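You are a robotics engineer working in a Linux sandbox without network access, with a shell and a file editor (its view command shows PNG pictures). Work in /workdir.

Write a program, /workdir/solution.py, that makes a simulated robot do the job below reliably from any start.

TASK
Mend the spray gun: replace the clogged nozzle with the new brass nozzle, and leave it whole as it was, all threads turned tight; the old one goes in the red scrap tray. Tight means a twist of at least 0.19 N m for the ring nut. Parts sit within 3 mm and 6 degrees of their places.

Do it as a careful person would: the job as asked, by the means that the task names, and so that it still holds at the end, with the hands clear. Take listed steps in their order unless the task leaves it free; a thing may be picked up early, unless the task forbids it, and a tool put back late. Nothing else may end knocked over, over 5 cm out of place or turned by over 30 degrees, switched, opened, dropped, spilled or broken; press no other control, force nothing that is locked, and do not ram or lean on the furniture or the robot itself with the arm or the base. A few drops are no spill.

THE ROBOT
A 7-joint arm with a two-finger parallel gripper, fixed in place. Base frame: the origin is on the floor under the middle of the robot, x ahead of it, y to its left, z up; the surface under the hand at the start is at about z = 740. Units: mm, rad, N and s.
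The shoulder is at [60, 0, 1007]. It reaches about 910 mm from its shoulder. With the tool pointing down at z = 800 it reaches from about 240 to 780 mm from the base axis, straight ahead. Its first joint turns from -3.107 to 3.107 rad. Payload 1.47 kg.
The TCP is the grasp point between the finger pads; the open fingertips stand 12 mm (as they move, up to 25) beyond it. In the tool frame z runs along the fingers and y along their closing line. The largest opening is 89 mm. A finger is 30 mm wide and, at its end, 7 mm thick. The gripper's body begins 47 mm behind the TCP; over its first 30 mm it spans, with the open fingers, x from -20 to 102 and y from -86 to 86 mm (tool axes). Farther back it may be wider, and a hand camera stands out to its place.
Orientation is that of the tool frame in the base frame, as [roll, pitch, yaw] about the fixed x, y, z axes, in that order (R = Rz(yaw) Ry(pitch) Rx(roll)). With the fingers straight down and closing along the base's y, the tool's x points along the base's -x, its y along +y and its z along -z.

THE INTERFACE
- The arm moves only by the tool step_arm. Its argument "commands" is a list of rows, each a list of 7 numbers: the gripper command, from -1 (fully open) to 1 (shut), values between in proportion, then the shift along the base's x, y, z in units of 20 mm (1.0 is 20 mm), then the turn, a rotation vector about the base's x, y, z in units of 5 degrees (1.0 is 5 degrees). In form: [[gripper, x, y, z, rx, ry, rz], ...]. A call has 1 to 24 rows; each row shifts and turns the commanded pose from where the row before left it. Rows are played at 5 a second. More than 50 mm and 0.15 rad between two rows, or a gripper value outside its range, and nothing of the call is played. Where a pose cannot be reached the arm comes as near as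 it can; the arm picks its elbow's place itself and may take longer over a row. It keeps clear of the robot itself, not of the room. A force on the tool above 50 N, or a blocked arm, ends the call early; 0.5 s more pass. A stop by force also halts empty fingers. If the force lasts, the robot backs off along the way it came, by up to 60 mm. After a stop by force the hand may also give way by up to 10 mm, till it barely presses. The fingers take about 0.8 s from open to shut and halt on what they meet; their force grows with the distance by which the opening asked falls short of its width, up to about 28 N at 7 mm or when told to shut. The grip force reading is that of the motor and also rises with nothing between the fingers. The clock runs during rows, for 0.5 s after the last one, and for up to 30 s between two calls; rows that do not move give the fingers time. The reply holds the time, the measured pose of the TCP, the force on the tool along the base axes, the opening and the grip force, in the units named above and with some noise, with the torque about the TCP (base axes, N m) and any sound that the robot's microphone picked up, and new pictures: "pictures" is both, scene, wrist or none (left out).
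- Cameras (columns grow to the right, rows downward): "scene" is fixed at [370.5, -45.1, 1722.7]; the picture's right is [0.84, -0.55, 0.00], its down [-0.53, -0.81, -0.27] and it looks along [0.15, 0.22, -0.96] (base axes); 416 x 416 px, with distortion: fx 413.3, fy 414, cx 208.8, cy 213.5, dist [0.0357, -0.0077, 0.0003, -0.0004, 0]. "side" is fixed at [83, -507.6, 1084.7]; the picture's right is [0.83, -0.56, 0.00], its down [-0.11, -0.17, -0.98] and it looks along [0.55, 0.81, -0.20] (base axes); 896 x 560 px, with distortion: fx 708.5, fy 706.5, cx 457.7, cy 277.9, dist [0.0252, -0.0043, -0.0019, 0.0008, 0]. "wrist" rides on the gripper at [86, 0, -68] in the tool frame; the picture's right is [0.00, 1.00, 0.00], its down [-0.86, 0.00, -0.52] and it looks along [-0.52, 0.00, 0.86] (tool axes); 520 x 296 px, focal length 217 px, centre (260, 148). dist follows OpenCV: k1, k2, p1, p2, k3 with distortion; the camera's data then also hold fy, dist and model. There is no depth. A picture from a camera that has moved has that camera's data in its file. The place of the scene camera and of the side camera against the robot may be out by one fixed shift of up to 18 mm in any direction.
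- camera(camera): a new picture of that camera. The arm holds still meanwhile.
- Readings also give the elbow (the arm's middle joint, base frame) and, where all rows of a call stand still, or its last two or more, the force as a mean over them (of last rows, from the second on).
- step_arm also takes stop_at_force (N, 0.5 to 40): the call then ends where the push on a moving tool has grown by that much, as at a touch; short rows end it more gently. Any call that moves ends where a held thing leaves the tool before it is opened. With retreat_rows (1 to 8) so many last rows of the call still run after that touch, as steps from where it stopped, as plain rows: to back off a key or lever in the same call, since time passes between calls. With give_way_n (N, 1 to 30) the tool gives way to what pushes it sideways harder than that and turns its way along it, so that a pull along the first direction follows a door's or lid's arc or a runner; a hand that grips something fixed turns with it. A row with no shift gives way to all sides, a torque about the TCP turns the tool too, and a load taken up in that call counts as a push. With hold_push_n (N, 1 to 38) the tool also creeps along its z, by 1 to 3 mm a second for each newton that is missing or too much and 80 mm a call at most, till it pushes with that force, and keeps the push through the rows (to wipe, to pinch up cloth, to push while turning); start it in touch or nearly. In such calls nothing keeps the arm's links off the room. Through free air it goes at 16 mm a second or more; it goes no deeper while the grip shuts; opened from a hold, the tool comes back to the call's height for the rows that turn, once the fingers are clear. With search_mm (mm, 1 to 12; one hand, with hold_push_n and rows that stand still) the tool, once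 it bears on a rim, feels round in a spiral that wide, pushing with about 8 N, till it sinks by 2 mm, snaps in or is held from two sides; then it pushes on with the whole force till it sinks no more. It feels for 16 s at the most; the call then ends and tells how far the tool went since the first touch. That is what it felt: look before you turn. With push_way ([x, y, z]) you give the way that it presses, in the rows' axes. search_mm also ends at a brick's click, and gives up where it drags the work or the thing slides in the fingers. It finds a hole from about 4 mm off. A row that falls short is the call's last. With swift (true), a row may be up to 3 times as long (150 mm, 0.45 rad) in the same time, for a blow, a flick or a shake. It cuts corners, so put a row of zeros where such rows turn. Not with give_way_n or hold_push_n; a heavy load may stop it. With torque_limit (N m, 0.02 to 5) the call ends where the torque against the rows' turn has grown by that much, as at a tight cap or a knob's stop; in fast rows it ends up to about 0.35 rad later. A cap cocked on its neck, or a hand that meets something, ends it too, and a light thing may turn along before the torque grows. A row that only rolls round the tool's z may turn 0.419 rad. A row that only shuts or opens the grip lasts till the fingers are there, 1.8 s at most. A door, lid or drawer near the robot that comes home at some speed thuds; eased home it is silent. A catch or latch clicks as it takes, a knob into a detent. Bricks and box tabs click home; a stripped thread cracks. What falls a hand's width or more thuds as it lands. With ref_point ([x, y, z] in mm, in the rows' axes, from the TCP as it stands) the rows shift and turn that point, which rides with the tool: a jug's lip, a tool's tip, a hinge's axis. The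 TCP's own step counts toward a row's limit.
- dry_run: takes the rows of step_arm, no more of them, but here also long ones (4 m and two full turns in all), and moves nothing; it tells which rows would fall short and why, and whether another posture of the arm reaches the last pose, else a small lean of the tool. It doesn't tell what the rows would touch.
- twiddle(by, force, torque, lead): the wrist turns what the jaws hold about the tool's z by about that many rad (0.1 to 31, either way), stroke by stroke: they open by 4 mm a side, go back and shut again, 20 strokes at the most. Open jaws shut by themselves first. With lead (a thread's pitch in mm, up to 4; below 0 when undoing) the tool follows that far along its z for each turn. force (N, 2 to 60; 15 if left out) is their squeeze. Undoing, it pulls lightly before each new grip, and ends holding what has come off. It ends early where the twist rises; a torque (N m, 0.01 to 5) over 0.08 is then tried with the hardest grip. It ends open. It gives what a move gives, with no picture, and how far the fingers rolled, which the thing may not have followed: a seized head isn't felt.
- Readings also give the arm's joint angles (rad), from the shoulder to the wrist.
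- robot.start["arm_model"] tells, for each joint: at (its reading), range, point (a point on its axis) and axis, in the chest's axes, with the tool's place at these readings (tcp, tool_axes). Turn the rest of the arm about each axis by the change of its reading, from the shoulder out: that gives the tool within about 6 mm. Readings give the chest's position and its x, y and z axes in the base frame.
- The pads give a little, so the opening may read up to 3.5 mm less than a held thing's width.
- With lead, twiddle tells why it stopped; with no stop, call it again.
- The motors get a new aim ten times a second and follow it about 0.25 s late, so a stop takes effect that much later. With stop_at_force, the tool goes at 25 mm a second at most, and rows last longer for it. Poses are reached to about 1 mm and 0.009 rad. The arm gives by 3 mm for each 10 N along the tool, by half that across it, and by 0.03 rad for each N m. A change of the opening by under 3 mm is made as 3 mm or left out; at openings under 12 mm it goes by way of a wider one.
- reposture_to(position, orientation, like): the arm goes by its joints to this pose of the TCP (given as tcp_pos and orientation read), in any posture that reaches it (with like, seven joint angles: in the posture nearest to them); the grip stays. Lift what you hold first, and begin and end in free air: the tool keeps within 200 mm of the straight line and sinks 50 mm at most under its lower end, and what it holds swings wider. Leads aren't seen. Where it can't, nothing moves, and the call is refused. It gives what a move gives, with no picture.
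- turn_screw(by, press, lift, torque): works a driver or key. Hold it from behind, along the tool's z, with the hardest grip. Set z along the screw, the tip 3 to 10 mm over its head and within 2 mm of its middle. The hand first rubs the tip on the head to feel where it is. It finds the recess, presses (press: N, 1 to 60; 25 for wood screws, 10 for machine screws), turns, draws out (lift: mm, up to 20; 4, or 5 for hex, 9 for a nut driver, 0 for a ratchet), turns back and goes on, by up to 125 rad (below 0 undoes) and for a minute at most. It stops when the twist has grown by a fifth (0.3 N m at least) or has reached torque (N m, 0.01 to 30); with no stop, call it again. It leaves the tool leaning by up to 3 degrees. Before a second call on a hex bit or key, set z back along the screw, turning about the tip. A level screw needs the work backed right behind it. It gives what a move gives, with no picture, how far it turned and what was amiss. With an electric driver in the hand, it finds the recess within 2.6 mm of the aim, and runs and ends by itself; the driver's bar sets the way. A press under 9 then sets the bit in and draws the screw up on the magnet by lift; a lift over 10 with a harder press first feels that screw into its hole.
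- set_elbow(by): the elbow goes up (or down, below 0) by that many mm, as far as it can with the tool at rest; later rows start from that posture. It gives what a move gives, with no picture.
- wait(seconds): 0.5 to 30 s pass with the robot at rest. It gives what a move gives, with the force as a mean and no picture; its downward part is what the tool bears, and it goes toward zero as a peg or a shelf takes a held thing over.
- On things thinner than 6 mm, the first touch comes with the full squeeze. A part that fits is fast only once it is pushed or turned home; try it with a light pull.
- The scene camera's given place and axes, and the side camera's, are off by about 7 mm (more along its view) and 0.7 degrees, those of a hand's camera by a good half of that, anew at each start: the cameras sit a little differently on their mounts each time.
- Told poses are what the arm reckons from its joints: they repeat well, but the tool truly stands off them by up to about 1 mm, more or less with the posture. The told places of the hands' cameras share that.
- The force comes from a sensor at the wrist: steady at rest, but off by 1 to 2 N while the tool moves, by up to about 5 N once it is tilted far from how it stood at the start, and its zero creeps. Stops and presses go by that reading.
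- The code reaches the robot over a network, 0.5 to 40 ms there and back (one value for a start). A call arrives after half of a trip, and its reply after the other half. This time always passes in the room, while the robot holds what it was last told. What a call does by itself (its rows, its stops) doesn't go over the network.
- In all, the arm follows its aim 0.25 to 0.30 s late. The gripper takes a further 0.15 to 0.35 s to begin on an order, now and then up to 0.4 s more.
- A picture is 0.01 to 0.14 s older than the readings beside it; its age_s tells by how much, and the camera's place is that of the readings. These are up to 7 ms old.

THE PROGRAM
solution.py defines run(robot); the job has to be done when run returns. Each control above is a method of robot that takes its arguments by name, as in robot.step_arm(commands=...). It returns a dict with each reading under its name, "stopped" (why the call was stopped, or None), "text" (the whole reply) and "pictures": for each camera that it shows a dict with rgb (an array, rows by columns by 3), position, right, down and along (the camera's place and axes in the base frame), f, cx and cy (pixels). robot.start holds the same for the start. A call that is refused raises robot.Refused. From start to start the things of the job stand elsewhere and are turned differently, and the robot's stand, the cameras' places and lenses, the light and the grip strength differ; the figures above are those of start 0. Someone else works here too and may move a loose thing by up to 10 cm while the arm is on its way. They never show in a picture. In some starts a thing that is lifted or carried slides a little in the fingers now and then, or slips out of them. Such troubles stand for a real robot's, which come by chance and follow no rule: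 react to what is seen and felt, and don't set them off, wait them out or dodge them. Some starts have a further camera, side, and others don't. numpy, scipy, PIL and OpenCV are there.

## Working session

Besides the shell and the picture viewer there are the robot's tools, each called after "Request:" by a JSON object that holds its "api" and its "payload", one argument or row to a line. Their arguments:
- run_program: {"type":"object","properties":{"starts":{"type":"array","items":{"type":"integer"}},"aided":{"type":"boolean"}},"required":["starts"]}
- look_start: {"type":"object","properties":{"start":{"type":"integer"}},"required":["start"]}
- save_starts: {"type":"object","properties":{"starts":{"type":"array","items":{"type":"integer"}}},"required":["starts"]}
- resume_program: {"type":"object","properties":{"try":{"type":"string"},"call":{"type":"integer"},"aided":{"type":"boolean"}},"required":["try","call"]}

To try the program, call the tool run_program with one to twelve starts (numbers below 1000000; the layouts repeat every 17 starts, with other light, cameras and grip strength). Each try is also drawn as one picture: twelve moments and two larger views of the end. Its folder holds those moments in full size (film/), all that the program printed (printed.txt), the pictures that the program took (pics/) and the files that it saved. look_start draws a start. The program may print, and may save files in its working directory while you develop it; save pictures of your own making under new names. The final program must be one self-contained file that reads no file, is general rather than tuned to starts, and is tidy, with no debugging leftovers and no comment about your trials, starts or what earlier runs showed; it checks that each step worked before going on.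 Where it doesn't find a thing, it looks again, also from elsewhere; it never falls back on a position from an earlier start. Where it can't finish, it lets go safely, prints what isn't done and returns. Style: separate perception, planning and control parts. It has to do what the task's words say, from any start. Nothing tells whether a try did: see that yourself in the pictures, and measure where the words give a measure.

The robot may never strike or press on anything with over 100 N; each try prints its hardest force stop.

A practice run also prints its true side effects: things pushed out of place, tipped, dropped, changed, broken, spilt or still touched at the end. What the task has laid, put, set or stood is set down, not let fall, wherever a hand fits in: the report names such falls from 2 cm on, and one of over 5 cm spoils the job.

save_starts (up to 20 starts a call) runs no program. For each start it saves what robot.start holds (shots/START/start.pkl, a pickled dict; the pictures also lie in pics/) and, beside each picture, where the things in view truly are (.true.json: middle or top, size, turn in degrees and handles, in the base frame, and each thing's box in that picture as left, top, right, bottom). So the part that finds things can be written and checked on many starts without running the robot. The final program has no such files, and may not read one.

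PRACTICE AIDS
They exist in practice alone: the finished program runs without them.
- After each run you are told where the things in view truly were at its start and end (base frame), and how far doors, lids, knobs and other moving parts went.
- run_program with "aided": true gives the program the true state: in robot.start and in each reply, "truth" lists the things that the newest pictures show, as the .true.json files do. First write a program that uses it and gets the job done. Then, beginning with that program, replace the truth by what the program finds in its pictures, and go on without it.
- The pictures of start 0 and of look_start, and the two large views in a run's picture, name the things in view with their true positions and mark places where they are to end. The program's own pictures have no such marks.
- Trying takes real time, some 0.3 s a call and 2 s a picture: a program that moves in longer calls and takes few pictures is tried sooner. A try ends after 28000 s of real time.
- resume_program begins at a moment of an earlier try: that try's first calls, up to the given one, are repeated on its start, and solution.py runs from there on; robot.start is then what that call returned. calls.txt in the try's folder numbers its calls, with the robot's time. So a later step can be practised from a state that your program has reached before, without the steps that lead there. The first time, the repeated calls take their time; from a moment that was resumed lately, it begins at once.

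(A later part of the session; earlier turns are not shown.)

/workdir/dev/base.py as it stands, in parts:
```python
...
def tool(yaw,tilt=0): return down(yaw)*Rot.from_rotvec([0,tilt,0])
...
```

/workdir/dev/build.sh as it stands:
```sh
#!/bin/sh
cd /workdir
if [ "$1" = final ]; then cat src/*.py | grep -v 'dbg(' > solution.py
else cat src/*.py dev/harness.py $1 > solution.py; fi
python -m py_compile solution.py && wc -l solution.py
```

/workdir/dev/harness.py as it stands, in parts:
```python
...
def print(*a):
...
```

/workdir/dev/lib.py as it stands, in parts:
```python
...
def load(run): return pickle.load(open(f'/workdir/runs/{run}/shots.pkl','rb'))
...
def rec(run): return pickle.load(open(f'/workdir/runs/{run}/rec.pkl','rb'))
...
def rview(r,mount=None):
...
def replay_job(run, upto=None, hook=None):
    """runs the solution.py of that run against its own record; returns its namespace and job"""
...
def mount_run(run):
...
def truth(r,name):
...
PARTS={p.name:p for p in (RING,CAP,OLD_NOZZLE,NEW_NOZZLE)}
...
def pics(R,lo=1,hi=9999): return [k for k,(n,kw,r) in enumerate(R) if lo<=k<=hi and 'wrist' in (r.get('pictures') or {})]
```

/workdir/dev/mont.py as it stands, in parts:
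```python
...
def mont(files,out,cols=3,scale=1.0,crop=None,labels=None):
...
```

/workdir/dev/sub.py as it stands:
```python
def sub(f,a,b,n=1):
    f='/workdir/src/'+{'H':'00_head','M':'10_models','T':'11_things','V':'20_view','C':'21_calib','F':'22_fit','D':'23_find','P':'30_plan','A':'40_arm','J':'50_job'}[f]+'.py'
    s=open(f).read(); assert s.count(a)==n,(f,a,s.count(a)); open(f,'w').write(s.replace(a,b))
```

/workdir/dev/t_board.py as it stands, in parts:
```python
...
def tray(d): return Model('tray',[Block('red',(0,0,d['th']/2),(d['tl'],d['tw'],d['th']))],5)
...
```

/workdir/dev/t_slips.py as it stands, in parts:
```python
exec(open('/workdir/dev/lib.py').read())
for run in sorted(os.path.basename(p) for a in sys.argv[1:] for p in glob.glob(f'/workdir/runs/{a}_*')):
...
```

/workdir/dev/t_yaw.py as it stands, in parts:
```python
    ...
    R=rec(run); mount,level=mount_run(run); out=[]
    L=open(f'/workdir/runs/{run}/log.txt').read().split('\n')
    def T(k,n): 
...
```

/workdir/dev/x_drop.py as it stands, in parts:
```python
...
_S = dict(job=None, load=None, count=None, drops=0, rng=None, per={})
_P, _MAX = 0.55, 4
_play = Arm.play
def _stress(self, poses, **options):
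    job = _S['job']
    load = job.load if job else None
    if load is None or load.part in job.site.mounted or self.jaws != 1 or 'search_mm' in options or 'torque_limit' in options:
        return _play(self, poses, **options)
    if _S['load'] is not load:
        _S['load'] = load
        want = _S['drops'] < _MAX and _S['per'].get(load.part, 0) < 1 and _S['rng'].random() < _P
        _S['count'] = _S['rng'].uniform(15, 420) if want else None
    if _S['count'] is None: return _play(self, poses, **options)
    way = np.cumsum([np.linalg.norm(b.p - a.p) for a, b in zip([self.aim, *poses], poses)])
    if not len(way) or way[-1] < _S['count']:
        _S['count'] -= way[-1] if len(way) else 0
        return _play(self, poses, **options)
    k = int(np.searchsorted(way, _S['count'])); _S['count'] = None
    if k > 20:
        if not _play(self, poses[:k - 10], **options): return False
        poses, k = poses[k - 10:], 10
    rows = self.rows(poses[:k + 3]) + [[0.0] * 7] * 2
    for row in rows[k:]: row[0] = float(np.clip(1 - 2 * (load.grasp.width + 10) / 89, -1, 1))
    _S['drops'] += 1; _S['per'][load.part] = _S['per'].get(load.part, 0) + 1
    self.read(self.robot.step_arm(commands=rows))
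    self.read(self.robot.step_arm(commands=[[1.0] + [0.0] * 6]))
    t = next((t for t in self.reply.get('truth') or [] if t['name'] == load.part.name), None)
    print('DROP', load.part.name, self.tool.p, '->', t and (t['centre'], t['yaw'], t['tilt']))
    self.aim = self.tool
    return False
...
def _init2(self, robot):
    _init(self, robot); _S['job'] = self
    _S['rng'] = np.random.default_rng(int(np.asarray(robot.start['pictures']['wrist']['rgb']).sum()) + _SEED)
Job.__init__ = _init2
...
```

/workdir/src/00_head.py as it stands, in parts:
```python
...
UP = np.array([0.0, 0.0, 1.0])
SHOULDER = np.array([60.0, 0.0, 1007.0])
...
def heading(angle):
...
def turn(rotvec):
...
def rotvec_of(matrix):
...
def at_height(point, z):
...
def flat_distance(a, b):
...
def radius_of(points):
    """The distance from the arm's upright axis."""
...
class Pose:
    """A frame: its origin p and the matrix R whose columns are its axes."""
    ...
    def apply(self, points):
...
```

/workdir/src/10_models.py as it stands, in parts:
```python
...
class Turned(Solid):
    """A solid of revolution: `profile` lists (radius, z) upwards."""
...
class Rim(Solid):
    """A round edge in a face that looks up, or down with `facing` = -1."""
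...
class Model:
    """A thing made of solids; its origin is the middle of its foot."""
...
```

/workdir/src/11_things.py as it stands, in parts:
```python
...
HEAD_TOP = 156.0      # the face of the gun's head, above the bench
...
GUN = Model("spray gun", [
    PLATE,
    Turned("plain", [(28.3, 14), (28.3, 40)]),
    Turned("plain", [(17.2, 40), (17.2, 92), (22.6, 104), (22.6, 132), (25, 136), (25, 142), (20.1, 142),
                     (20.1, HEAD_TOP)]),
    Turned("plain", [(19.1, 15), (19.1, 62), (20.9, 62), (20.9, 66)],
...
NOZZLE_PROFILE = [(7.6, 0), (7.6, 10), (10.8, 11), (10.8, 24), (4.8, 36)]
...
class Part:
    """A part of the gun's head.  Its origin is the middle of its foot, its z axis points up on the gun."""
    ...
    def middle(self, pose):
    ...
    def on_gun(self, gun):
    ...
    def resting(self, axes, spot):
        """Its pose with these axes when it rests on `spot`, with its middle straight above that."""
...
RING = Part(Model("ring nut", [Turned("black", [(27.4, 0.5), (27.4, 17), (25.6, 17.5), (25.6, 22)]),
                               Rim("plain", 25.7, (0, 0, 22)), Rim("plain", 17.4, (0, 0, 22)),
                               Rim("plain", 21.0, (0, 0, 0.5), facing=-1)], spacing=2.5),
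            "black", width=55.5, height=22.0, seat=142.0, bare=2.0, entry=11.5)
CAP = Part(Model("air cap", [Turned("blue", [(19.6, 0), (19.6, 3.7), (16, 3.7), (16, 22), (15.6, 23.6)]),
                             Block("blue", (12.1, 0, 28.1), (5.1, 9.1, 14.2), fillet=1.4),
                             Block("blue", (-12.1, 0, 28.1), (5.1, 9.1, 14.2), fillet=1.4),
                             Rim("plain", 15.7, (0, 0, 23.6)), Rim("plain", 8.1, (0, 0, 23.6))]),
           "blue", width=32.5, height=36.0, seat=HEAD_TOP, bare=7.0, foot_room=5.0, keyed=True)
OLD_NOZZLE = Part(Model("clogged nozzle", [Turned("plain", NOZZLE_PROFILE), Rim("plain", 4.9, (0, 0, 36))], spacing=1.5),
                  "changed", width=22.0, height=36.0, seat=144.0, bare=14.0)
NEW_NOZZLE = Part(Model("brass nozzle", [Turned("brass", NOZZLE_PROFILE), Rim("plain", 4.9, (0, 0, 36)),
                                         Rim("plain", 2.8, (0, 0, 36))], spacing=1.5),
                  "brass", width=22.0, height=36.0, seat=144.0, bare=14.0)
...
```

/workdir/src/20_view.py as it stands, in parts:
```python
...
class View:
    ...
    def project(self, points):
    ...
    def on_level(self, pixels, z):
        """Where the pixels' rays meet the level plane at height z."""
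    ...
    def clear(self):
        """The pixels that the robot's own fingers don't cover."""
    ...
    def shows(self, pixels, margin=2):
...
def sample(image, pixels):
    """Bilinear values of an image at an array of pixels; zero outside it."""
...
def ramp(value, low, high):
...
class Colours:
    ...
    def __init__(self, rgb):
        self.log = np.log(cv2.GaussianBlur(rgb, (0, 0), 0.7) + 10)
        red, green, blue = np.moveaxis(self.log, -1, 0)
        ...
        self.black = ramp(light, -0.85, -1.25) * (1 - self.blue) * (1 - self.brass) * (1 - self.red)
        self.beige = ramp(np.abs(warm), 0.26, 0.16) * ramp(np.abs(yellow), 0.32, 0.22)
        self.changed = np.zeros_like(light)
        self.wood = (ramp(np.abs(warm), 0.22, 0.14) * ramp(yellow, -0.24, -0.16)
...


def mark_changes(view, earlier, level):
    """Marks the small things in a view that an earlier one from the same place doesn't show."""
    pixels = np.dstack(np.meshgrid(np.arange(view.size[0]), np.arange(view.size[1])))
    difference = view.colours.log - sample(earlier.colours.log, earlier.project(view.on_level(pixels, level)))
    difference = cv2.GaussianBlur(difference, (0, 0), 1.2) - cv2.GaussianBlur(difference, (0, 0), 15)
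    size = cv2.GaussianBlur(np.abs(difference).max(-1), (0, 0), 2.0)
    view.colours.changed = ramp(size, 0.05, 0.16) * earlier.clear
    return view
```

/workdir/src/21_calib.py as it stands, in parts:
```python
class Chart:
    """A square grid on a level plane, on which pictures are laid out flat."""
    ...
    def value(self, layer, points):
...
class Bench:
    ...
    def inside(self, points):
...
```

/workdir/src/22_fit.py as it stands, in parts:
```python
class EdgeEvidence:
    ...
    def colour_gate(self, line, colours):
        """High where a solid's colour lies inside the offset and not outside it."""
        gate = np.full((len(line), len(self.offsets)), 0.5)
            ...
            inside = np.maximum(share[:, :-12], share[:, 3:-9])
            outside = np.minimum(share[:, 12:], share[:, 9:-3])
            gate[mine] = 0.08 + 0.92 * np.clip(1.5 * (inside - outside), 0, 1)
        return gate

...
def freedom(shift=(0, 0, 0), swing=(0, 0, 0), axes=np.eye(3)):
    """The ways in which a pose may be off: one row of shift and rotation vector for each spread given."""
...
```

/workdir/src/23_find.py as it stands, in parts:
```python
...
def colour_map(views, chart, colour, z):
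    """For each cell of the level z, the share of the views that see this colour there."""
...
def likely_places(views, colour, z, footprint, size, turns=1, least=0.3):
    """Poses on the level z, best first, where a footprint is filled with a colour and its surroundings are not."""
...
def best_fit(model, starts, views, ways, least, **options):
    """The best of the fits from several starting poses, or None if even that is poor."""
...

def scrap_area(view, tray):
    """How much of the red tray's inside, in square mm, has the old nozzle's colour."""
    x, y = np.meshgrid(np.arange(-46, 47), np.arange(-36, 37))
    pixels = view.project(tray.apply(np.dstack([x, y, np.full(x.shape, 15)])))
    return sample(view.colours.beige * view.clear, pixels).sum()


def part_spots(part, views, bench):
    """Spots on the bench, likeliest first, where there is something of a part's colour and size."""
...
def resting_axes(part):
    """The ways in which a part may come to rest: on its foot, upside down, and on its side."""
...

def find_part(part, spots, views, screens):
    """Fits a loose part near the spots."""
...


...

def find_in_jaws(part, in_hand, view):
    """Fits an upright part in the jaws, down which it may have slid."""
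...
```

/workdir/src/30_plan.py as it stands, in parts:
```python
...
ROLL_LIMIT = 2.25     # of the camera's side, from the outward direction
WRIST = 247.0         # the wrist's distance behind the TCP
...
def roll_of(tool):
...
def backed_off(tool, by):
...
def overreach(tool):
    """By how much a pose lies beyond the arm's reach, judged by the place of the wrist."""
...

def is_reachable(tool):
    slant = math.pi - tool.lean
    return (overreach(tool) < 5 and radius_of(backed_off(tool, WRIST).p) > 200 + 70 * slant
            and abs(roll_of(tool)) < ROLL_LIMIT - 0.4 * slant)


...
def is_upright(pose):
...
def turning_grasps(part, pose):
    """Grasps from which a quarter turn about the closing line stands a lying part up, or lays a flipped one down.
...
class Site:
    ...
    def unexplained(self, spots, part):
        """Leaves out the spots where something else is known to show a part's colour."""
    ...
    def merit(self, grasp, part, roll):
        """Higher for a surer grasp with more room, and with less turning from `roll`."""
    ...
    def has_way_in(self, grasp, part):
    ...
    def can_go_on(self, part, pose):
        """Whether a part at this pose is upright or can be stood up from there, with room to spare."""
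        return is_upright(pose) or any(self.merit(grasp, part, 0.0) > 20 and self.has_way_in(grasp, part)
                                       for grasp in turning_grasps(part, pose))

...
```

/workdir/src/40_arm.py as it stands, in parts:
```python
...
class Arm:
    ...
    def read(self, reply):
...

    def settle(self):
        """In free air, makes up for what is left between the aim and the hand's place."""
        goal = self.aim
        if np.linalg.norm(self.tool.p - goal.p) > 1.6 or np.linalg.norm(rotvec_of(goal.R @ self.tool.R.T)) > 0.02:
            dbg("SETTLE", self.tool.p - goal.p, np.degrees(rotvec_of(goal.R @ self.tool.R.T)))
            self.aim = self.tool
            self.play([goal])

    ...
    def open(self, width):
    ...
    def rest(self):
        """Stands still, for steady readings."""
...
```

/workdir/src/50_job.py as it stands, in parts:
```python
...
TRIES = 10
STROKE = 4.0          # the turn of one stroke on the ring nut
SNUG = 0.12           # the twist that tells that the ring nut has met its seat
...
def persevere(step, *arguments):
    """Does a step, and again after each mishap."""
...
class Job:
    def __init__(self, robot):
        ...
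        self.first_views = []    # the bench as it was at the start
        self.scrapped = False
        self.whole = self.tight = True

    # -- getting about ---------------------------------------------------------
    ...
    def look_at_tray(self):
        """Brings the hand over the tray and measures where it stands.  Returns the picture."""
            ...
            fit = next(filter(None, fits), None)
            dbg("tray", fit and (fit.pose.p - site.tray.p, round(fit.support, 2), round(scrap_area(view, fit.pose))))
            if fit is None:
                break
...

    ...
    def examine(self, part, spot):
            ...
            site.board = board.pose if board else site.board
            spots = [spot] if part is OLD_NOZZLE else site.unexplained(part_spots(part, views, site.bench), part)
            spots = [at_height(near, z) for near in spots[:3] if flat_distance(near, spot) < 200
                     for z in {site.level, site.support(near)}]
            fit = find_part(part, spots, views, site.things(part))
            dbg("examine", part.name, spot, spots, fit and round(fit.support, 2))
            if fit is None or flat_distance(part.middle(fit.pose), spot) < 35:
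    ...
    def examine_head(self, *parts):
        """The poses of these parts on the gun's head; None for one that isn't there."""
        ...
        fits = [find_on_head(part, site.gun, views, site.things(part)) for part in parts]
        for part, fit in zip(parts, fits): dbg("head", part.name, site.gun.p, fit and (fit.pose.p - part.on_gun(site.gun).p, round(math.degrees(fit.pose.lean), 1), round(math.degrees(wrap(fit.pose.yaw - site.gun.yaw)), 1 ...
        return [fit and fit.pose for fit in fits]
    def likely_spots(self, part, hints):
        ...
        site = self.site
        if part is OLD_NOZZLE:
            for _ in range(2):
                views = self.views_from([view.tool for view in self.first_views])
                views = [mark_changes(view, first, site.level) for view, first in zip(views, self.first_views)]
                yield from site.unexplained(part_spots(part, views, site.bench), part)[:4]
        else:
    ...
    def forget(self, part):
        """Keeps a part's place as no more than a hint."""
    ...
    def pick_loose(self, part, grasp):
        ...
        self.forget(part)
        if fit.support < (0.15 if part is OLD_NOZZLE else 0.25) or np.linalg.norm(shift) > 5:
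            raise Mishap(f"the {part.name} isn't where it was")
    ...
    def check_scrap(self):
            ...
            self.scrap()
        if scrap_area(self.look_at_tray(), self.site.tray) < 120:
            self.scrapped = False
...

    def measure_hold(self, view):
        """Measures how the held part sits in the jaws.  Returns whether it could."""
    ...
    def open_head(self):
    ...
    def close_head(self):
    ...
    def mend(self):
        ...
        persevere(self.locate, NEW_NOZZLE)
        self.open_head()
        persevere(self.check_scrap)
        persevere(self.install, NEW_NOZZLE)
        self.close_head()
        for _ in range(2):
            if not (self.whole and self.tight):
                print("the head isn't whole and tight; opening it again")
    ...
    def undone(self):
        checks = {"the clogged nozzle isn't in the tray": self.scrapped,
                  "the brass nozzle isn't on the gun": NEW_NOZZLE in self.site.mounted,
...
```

View /tmp/m.png

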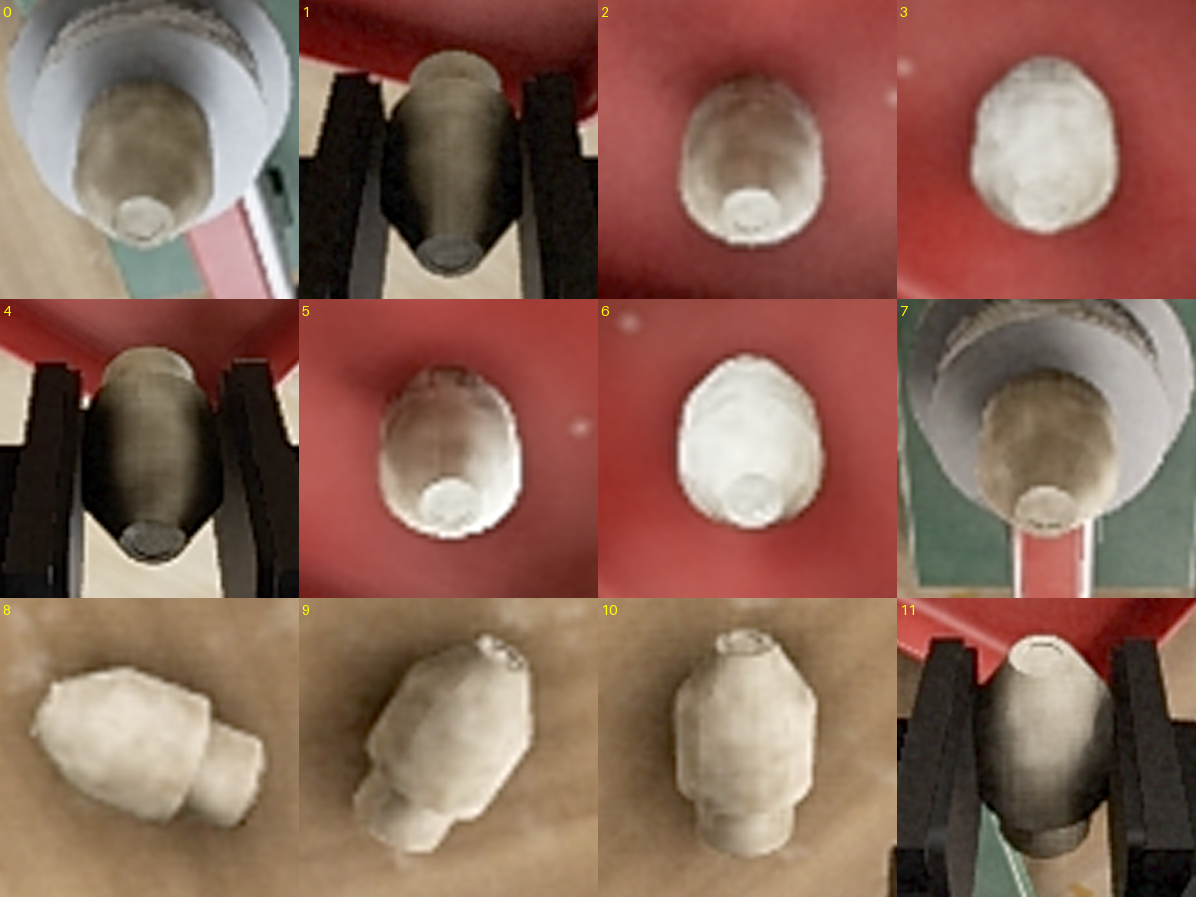

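```bash
cd /workdir; python - <<'E'
exec(open('/workdir/dev/sub.py').read())
sub('V','''        self.beige = ramp(np.abs(warm), 0.26, 0.16) * ramp(np.abs(yellow), 0.32, 0.22)
''','''        self.beige = ramp(np.abs(warm + 0.04), 0.30, 0.20) * ramp(np.abs(yellow + 0.08), 0.38, 0.28) * (1 - self.black)
''')
s=open('src/20_view.py').read(); i=s.index('def mark_changes')
open('src/20_view.py','w').write(s[:i]+'''def mark_changes(view, earlier, level):
    """Marks the beige things in a view that an earlier one from the same place doesn't show.  Shadows count little."""
    pixels = np.dstack(np.meshgrid(np.arange(view.size[0]), np.arange(view.size[1])))
    before = earlier.project(view.on_level(pixels, level))
    valid = view.clear & (sample(earlier.clear.astype(np.float32), before) > 0.99)
    change = cv2.GaussianBlur(view.colours.log - sample(earlier.colours.log, before), (0, 0), 1.0)
    change -= np.median(change[valid], axis=0)
    change -= cv2.GaussianBlur(np.clip(change, -0.08, 0.08) * valid[..., None], (0, 0), 15)
    lighter = change.mean(-1)
    size = np.max([lighter, -0.4 * lighter, 1.5 * np.ptp(change, axis=-1)], axis=0)
    view.colours.changed = ramp(cv2.GaussianBlur(size, (0, 0), 1.2), 0.06, 0.16) * valid * view.colours.beige
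    return view


''')
sub('T','''OLD_NOZZLE = Part(Model("clogged nozzle", [Turned("plain", NOZZLE_PROFILE), Rim("plain", 4.9, (0, 0, 36))], spacing=1.5),
''','''OLD_NOZZLE = Part(Model("clogged nozzle", [Turned("beige", NOZZLE_PROFILE), Rim("plain", 4.9, (0, 0, 36))], 1.5),
''')
sub('F','''        """High where a solid's colour lies inside the offset and not outside it."""''','''        """High where a solid's colour lies inside the offset and not outside it, where the bench is beige too."""''')
sub('F','''            outside = np.minimum(share[:, 12:], share[:, 9:-3])
''','''            outside = np.minimum(share[:, 12:], share[:, 9:-3]) * (0.55 if colour == "beige" else 1)
''')
sub('D','''def scrap_area(view, tray):
    """How much of the red tray's inside, in square mm, has the old nozzle's colour."""
    x, y = np.meshgrid(np.arange(-46, 47), np.arange(-36, 37))
    pixels = view.project(tray.apply(np.dstack([x, y, np.full(x.shape, 15)])))
    return sample(view.colours.beige * view.clear, pixels).sum()
''','''def find_scrap(view, tray):
    """The spot in the red tray that has the old nozzle's colour and size, or None."""
    x, y = np.meshgrid(np.arange(-48, 49), np.arange(-39, 40))
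    points = tray.apply(np.dstack([x, y, np.full(x.shape, 18)]))
    filled = ndimage.uniform_filter(sample(view.colours.beige * view.clear, view.project(points)), 17, mode="constant")
    dbg("scrap", round(float(filled.max()), 2))
    return at_height(points[filled > 0.9 * filled.max()].mean(0), tray.p[2]) if filled.max() > 0.55 else None
''')
sub('J','''round(fit.support, 2), round(scrap_area(view, fit.pose))))''','''round(fit.support, 2)))''')
sub('J','''        if scrap_area(self.look_at_tray(), self.site.tray) < 120:''','''        if find_scrap(self.look_at_tray(), self.site.tray) is None:''')
E
cat > /tmp/a.py <<'E'
exec(open('/workdir/dev/lib.py').read())
dbg=lambda *a:None
ims=[]
for run,k0 in (('017_start12',107),('017_start20',105),('017_start16',97),('017_start19',98)):
    R=rec(run); mount,level=mount_run(run); ns,job=replay_job(run,26)
    ks=pics(R); first=[rview(R[k][2],mount) for k in ks[1:6]]; new=[k for k in ks if k>k0]
    views=[mark_changes(rview(R[new[i]][2],mount),first[i],level) for i in range(5)]
    print(run,truth(R[k0+3][2],'clogged nozzle'),[R[new[i]][2]['tcp_pos'] for i in (0,4)],first[0].tool.p)
    ch=Chart(SHOULDER+(330,0,0),1600,3.0)
    pl=likely_places(views,'changed',level+14,lambda x,y:np.hypot(x,y)<9.2,22,least=0.15)
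    m=colour_map(views,ch,'changed',level+14)
    print([(p.p[:2].tolist(),round(float(ch.value(m,p.p)),2),round(float(job.site.bench.inside(p.p)))) for p in pl[:6]])
    ims+= [np.dstack([(views[i].colours.changed*255).astype(np.uint8)]*3) for i in (1,2,3)]
mont(ims,'/tmp/m.png',3,0.8)
E
python /tmp/a.py
```

```text
017_start12 {'name': 'clogged nozzle', 'centre': [540.0, -46.0, 755.0], 'size': [22.0, 22.0, 36.0], 'yaw': -7.0, 'tilt': 90, 'foot_top_z': [743.0, 767.0]} [[477.4, 238.2, 1069.3], [533.0, 88.7, 1069.0]] [ 477.4  238.5 1069.8]
[([31.0, 556.0], 0.99, -331), ([-386.0, 7.0], 1.0, -642), ([541.0, -50.0], 0.75, 109), ([412.0, 184.0], 0.98, 149), ([-344.0, -476.0], 1.0, -710), ([-395.0, -461.0], 1.0, -747)]
017_start20 {'name': 'clogged nozzle', 'centre': [602.0, -145.0, 762.0], 'size': [22.0, 22.0, 36.0], 'yaw': -104.0, 'tilt': 0, 'foot_top_z': [744.0, 780.0]} [[491.3, 77.4, 1070.0], [435.1, 227.2, 1070.2]] [ 491.4   77.4 1070. ]
[([601.0, -155.0], 1.0, 5), ([-164.0, -473.0], 1.0, -560), ([-119.0, -473.0], 1.0, -526), ([385.0, 151.0], 1.0, 120), ([-410.0, 109.0], 0.94, -675), ([-410.0, 43.0], 1.0, -675)]
017_start16 {'name': 'clogged nozzle', 'centre': [729.0, -69.0, 751.0], 'size': [22.0, 22.0, 36.0], 'yaw': -139.0, 'tilt': 90, 'foot_top_z': [740.0, 762.0]} [[494.2, 234.8, 1069.7], [546.3, 83.4, 1069.6]] [ 494.2  234.7 1069.2]
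[([730.0, -71.0], 1.0, 115), ([724.0, -44.0], 0.82, 127), ([421.0, -617.0], 1.0, -390), ([-365.0, 247.0], 0.92, -685), ([367.0, 274.0], 0.9, 42), ([-359.0, -473.0], 1.0, -767)]
017_start19 {'name': 'clogged nozzle', 'centre': [682.0, 170.0, 755.0], 'size': [22.0, 22.0, 36.0], 'yaw': -147.0, 'tilt': 90, 'foot_top_z': [742.0, 768.0]} [[395.0, 406.7, 1069.4], [500.8, 287.7, 1069.2]] [ 394.5  406.6 1069.1]
[([682.0, 163.0], 1.0, 36), ([-95.0, 607.0], 1.0, -194), ([649.0, -533.0], 1.0, -478), ([550.0, 367.0], 0.99, 185), ([370.0, 370.0], 0.92, 200), ([517.0, 388.0], 1.0, 203)]
```

View /tmp/m.png

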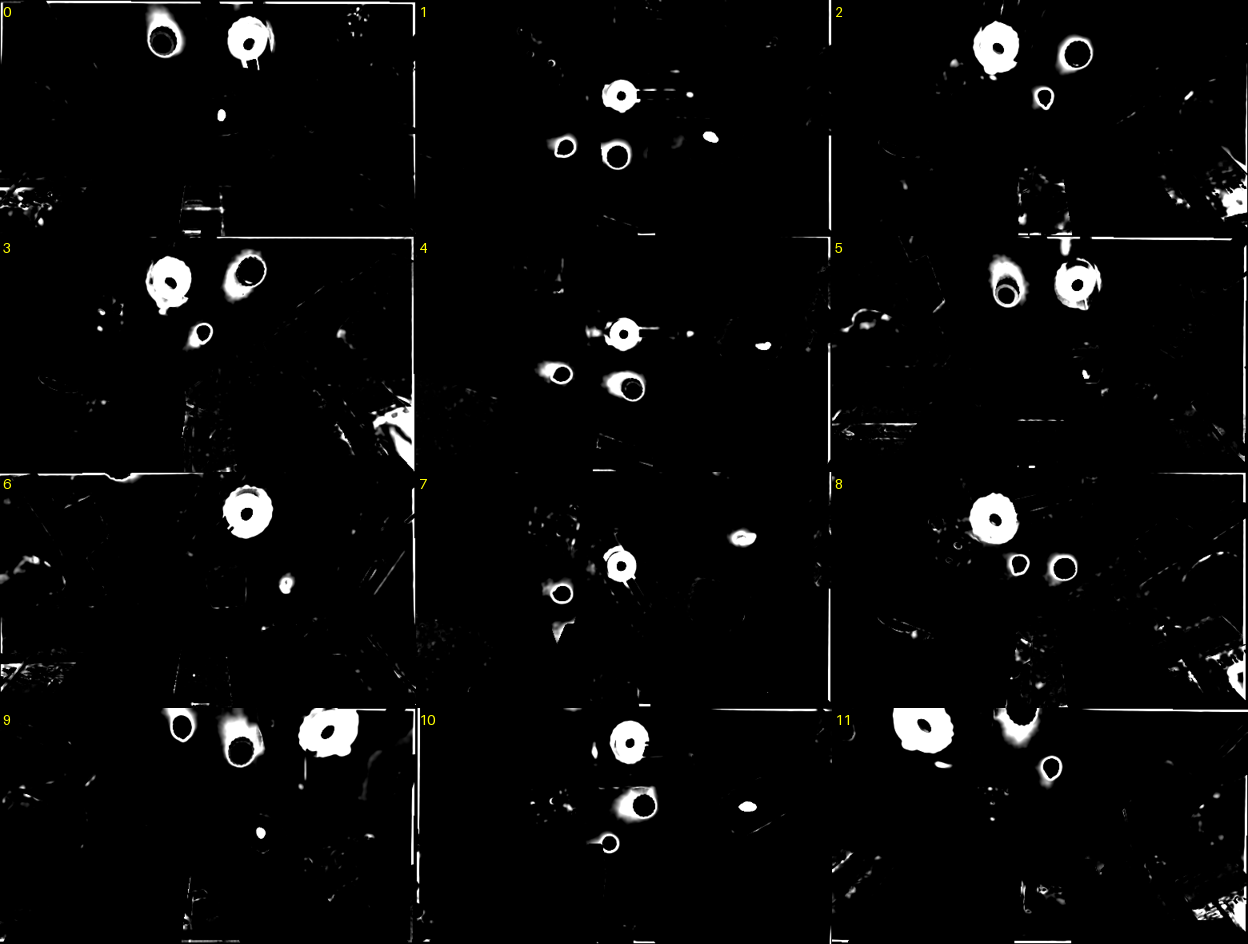

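```bash
cd /workdir; python - <<'E'
exec(open('/workdir/dev/sub.py').read())
sub('V','''    valid = view.clear & (sample(earlier.clear.astype(np.float32), before) > 0.99)
''','''    valid = view.clear & (sample(earlier.clear.astype(np.float32), before) > 0.99) & earlier.shows(before, 6)
''')
s=open('src/23_find.py').read(); i=s.index('def find_part'); j=s.index('def find_in_jaws')
open('src/23_find.py','w').write(s[:i]+'''def around(spot, radius):
    """A spot and six more round it."""
    return [spot] + [spot + radius * heading(k * math.pi / 3) for k in range(6)]


def find_part(part, spots, views, screens):
    """Fits a loose part near the spots."""
    starts = [part.resting(axes, spot) for spot in spots for axes in resting_axes(part)]
    ways = freedom(shift=(6, 6, 4), swing=(0.04, 0.04, 0.3))
    return best_fit(part.model, starts, views, ways, 0.3, screens=screens, pivot=part.height / 2)


def head_poses(part, gun):
    """The ways in which a part may come to rest on the gun's head, other than on its seat."""
    seat, face = part.on_gun(gun), gun.p + HEAD_TOP * UP
    if part in (CAP, RING):
        spins = [turn(k * math.pi / 4 * UP) for k in range(4 if part.keyed else 1)]
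        return [Pose(seat.p + higher * UP, turn(lean) @ spin) for spin in spins for higher in (0, 12, 24, 34)
                for lean in around(0 * UP, 0.25)[:7 if higher else 1]]
    return ([part.resting(axes, spot) for spot in around(face, 13) for axes in resting_axes(part)]
            + [part.resting(turn([0, math.pi, 0]), face - 7 * UP)])


def find_on_head(part, gun, views, screens):
    """Fits a part on the gun's head.  Any pose but its seat has to fit clearly better."""
    spin, options = 0.2 * part.keyed, dict(screens=screens, pivot=part.height / 2)
    seated = best_fit(part.model, [part.on_gun(gun)], views, freedom((3, 3, 4), (0.03, 0.03, spin)), 0.3, **options)
    least = seated.support + 0.04 if seated else 0.3
    ways = freedom((4, 4, 4), (0.1, 0.1, 0.3))
    return best_fit(part.model, head_poses(part, gun), views, ways, least, **options) or seated


'''+s[j:])
E
cat > dev/t_head.py <<'E'
exec(open('/workdir/dev/lib.py').read())
import re
def tposeof(t,level,part):
    return np.array(t['centre'])+[0,0,level-740]
for run in sys.argv[1:]:
    R=rec(run); mount,level=mount_run(run); ns,job=replay_job(run,26); gun=Pose(job.site.gun.p,job.site.gun.R)
    done=set()
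    for l in open(f'/workdir/runs/{run}/log.txt'):
        m=re.match(r'\[(\d+) \d+s\] head (\w+ \w+)',l)
        if not m or m.group(1) in done: continue
        done.add(m.group(1)); k=int(m.group(1)); views=[rview(R[j][2],mount) for j in pics(R,k-4,k)[-2:]]
        on={n:t for n in PARTS if (t:=truth(R[k][2],n)) and t['centre'][2]>870}
        out=[]
        for n,part in PARTS.items():
            if part in(OLD_NOZZLE,NEW_NOZZLE) and 'air cap' in on or part is CAP and 'ring nut' in on and 0: continue
            if part in(OLD_NOZZLE,NEW_NOZZLE) and n not in on and len(on): continue
            scr=[(GUN,gun)]+[(PARTS[o].model,PARTS[o].on_gun(gun)) for o in on if o!=n]
            t0=time.time(); f=find_on_head(part,gun,views,scr)
            e=f and n in on and np.round(part.middle(f.pose)-tposeof(on[n],level,part),0)
            out.append(f"{n[:4]}{'+' if n in on else '-'} "+(f"{f.support:.2f} {e} l{math.degrees(f.pose.lean):.0f}" if f else 'None')+f' {time.time()-t0:.1f}s')
        print(run,k,' | '.join(out))
E
python dev/t_head.py 017_start14 017_start11 017_start20 016_start7 017_start19
```

```text
017_start14 135 ring- None 0.8s | air - None 3.7s | bras+ 0.69 [-0. -1.  0.] l1 1.8s
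017_start11 87 ring- None 0.9s | air + 0.51 [ 1. -2. -0.] l1 4.0s
017_start11 169 ring- None 0.8s | air - None 4.2s | bras+ 0.64 [-0. -2. -0.] l0 1.8s
017_start11 187 ring- None 0.9s | air + 0.53 [ 1. -1. -0.] l0 3.9s
017_start11 245 ring+ 0.48 [ 1. -1.  0.] l0 0.9s | air + 0.51 [ 0. -2. -0.] l2 4.1s
017_start20 96 ring- None 0.8s | air - None 3.9s | clog+ 0.50 [-1. -1.  1.] l1 1.8s
016_start7 101 ring- None 0.8s | air - None 4.1s | clog+ 0.50 [ 0. -1.  0.] l1 1.9s
016_start7 131 ring- None 0.9s | air - None 4.4s | bras+ 0.63 [ 1. -1. -0.] l0 1.9s
016_start7 148 ring- None 1.0s | air + 0.54 [ 1. -1. -0.] l1 4.3s
016_start7 200 ring+ 0.57 [ 0. -1. -0.] l1 1.0s | air + 0.51 [ 1. -1. -0.] l2 4.5s
```

```bash
cd /workdir; python - <<'E'
exec(open('/workdir/dev/sub.py').read())
sub('J','''        if part is OLD_NOZZLE:
            for _ in range(2):
''','''        if part is OLD_NOZZLE:
            for _ in range(2):
                in_tray = find_scrap(self.look_at_tray(), site.tray)
                yield from [] if in_tray is None else [in_tray]
''')
sub('J','''            spots = [spot] if part is OLD_NOZZLE else site.unexplained(part_spots(part, views, site.bench), part)
            spots = [at_height(near, z) for near in spots[:3] if flat_distance(near, spot) < 200
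''','''            spots = site.unexplained(part_spots(part, views, site.bench), part)[:3]
            spots = around(spot, 10) if part is OLD_NOZZLE else spots
            spots = [at_height(near, z) for near in spots if flat_distance(near, spot) < 200
''')
sub('J','''dbg("examine", part.name, spot, spots, fit''','''dbg("examine", part.name, spot, spots[:3], fit''')
sub('J','''        if fit.support < (0.15 if part is OLD_NOZZLE else 0.25) or''','''        if fit.support < 0.25 or''')
sub('J','''        self.open_head()
        persevere(self.check_scrap)
''','''        self.open_head()
        self.dispose()
''')
sub('J','''                self.close_head()
        persevere(self.check_scrap)
''','''                self.close_head()
        self.dispose()
''')
sub('J','''    def measure_hold(self, view):''','''    def dispose(self):
        """Gets rid of the old nozzle.  Once it is off the gun, the mending goes on even if it can't be taken up."""
        site = self.site
        try:
            persevere(self.check_scrap)
        except Trouble as trouble:
            if self.load or OLD_NOZZLE in site.mounted or self.examine_head(OLD_NOZZLE)[0]:
                raise
            print(trouble)
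            self.scrapped = find_scrap(self.look_at_tray(), site.tray) is not None

    def measure_hold(self, view):''')
sub('J','''            self.scrapped = False
            self.forget(OLD_NOZZLE)
''','''            self.scrapped = False
            self.site.loose.pop(OLD_NOZZLE, None)
''')
sub('A','''        goal = self.aim
        if np.linalg.norm(self.tool.p - goal.p) > 1.6 or np.linalg.norm(rotvec_of(goal.R @ self.tool.R.T)) > 0.02:
            dbg(''','''        goal = self.aim
        if not self.is_at(goal):
            self.rest()
        if not self.is_at(goal):
            dbg(''')
sub('A','''    def settle(self):''','''    def is_at(self, pose):
        return np.linalg.norm(self.tool.p - pose.p) < 1.6 and np.linalg.norm(rotvec_of(pose.R @ self.tool.R.T)) < 0.02

    def settle(self):''')
sub('P','''def is_reachable(tool):
    slant = math.pi - tool.lean
    return (overreach(tool) < 5 and radius_of(backed_off(tool, WRIST).p) > 200 + 70 * slant
            and abs(roll_of(tool)) < ROLL_LIMIT - 0.4 * slant)''','''def is_reachable(tool, spare=0.0):
    """Whether the arm gets to a pose, with so many mm to spare at its wrist."""
    slant = math.pi - tool.lean
    return (overreach(tool) < 5 - spare and radius_of(backed_off(tool, WRIST).p) > 200 + 70 * slant + spare
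            and abs(roll_of(tool)) < ROLL_LIMIT - 0.4 * slant - spare / 100)''')
sub('P','''        return is_upright(pose) or any(self.merit(grasp, part, 0.0) > 20 and self.has_way_in(grasp, part)
                                       for grasp in turning_grasps(part, pose))''','''        return is_upright(pose) or any(is_reachable(grasp.tool, 25) and self.merit(grasp, part, 0.0) > 20
                                       and self.has_way_in(grasp, part) for grasp in turning_grasps(part, pose))''')
E
python - <<'E'
s=open('/workdir/dev/x_drop.py').read()
s=s.replace('''        want = _S['drops'] < _MAX and _S['per'].get(load.part, 0) < 1 and _S['rng'].random() < _P
        _S['count'] = _S['rng'].uniform(15, 420) if want else None
''','''        off = flat_distance(self.aim.p, job.site.gun.p) < 20
        inbound = load.grasp.kind == 'axial' and not off and load.part is not OLD_NOZZLE and job.scrapped
        _S['key'] = (load.part, off); _S['near'] = None
        want = _S['per'].get(_S['key'], 0) < 1 and _S['rng'].random() < _P and (off or inbound)
        _S['count'] = (_S['rng'].uniform(20, 170) if off else 1e9) if want else None
        if inbound: _S['near'] = _S['rng'].uniform(5, 130)
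''')
s=s.replace('''    if not len(way) or''','''    if _S['near'] and len(way):
        close = [k for k, q in enumerate(poses) if flat_distance(q.p, job.site.gun.p) < _S['near'] + 40 and q.p[2] > job.site.level + 220]
        if close: _S['count'] = way[close[0]] - 0.01
    if not len(way) or''')
s=s.replace("_S['per'][load.part] = _S['per'].get(load.part, 0) + 1","_S['per'][_S['key']] = 1").replace('_P, _MAX = 0.55, 4','_P = 0.75')
s=s.replace("int(np.asarray(robot.start['pictures']['wrist']['rgb']).sum()) + _SEED","int(np.asarray(robot.start['pictures']['wrist']['rgb'], float).sum()) + _SEED")
open('/workdir/dev/x_drop2.py','w').write(s)
E
dev/build.sh dev/x_drop2.py
```

```text
1951 solution.py
```

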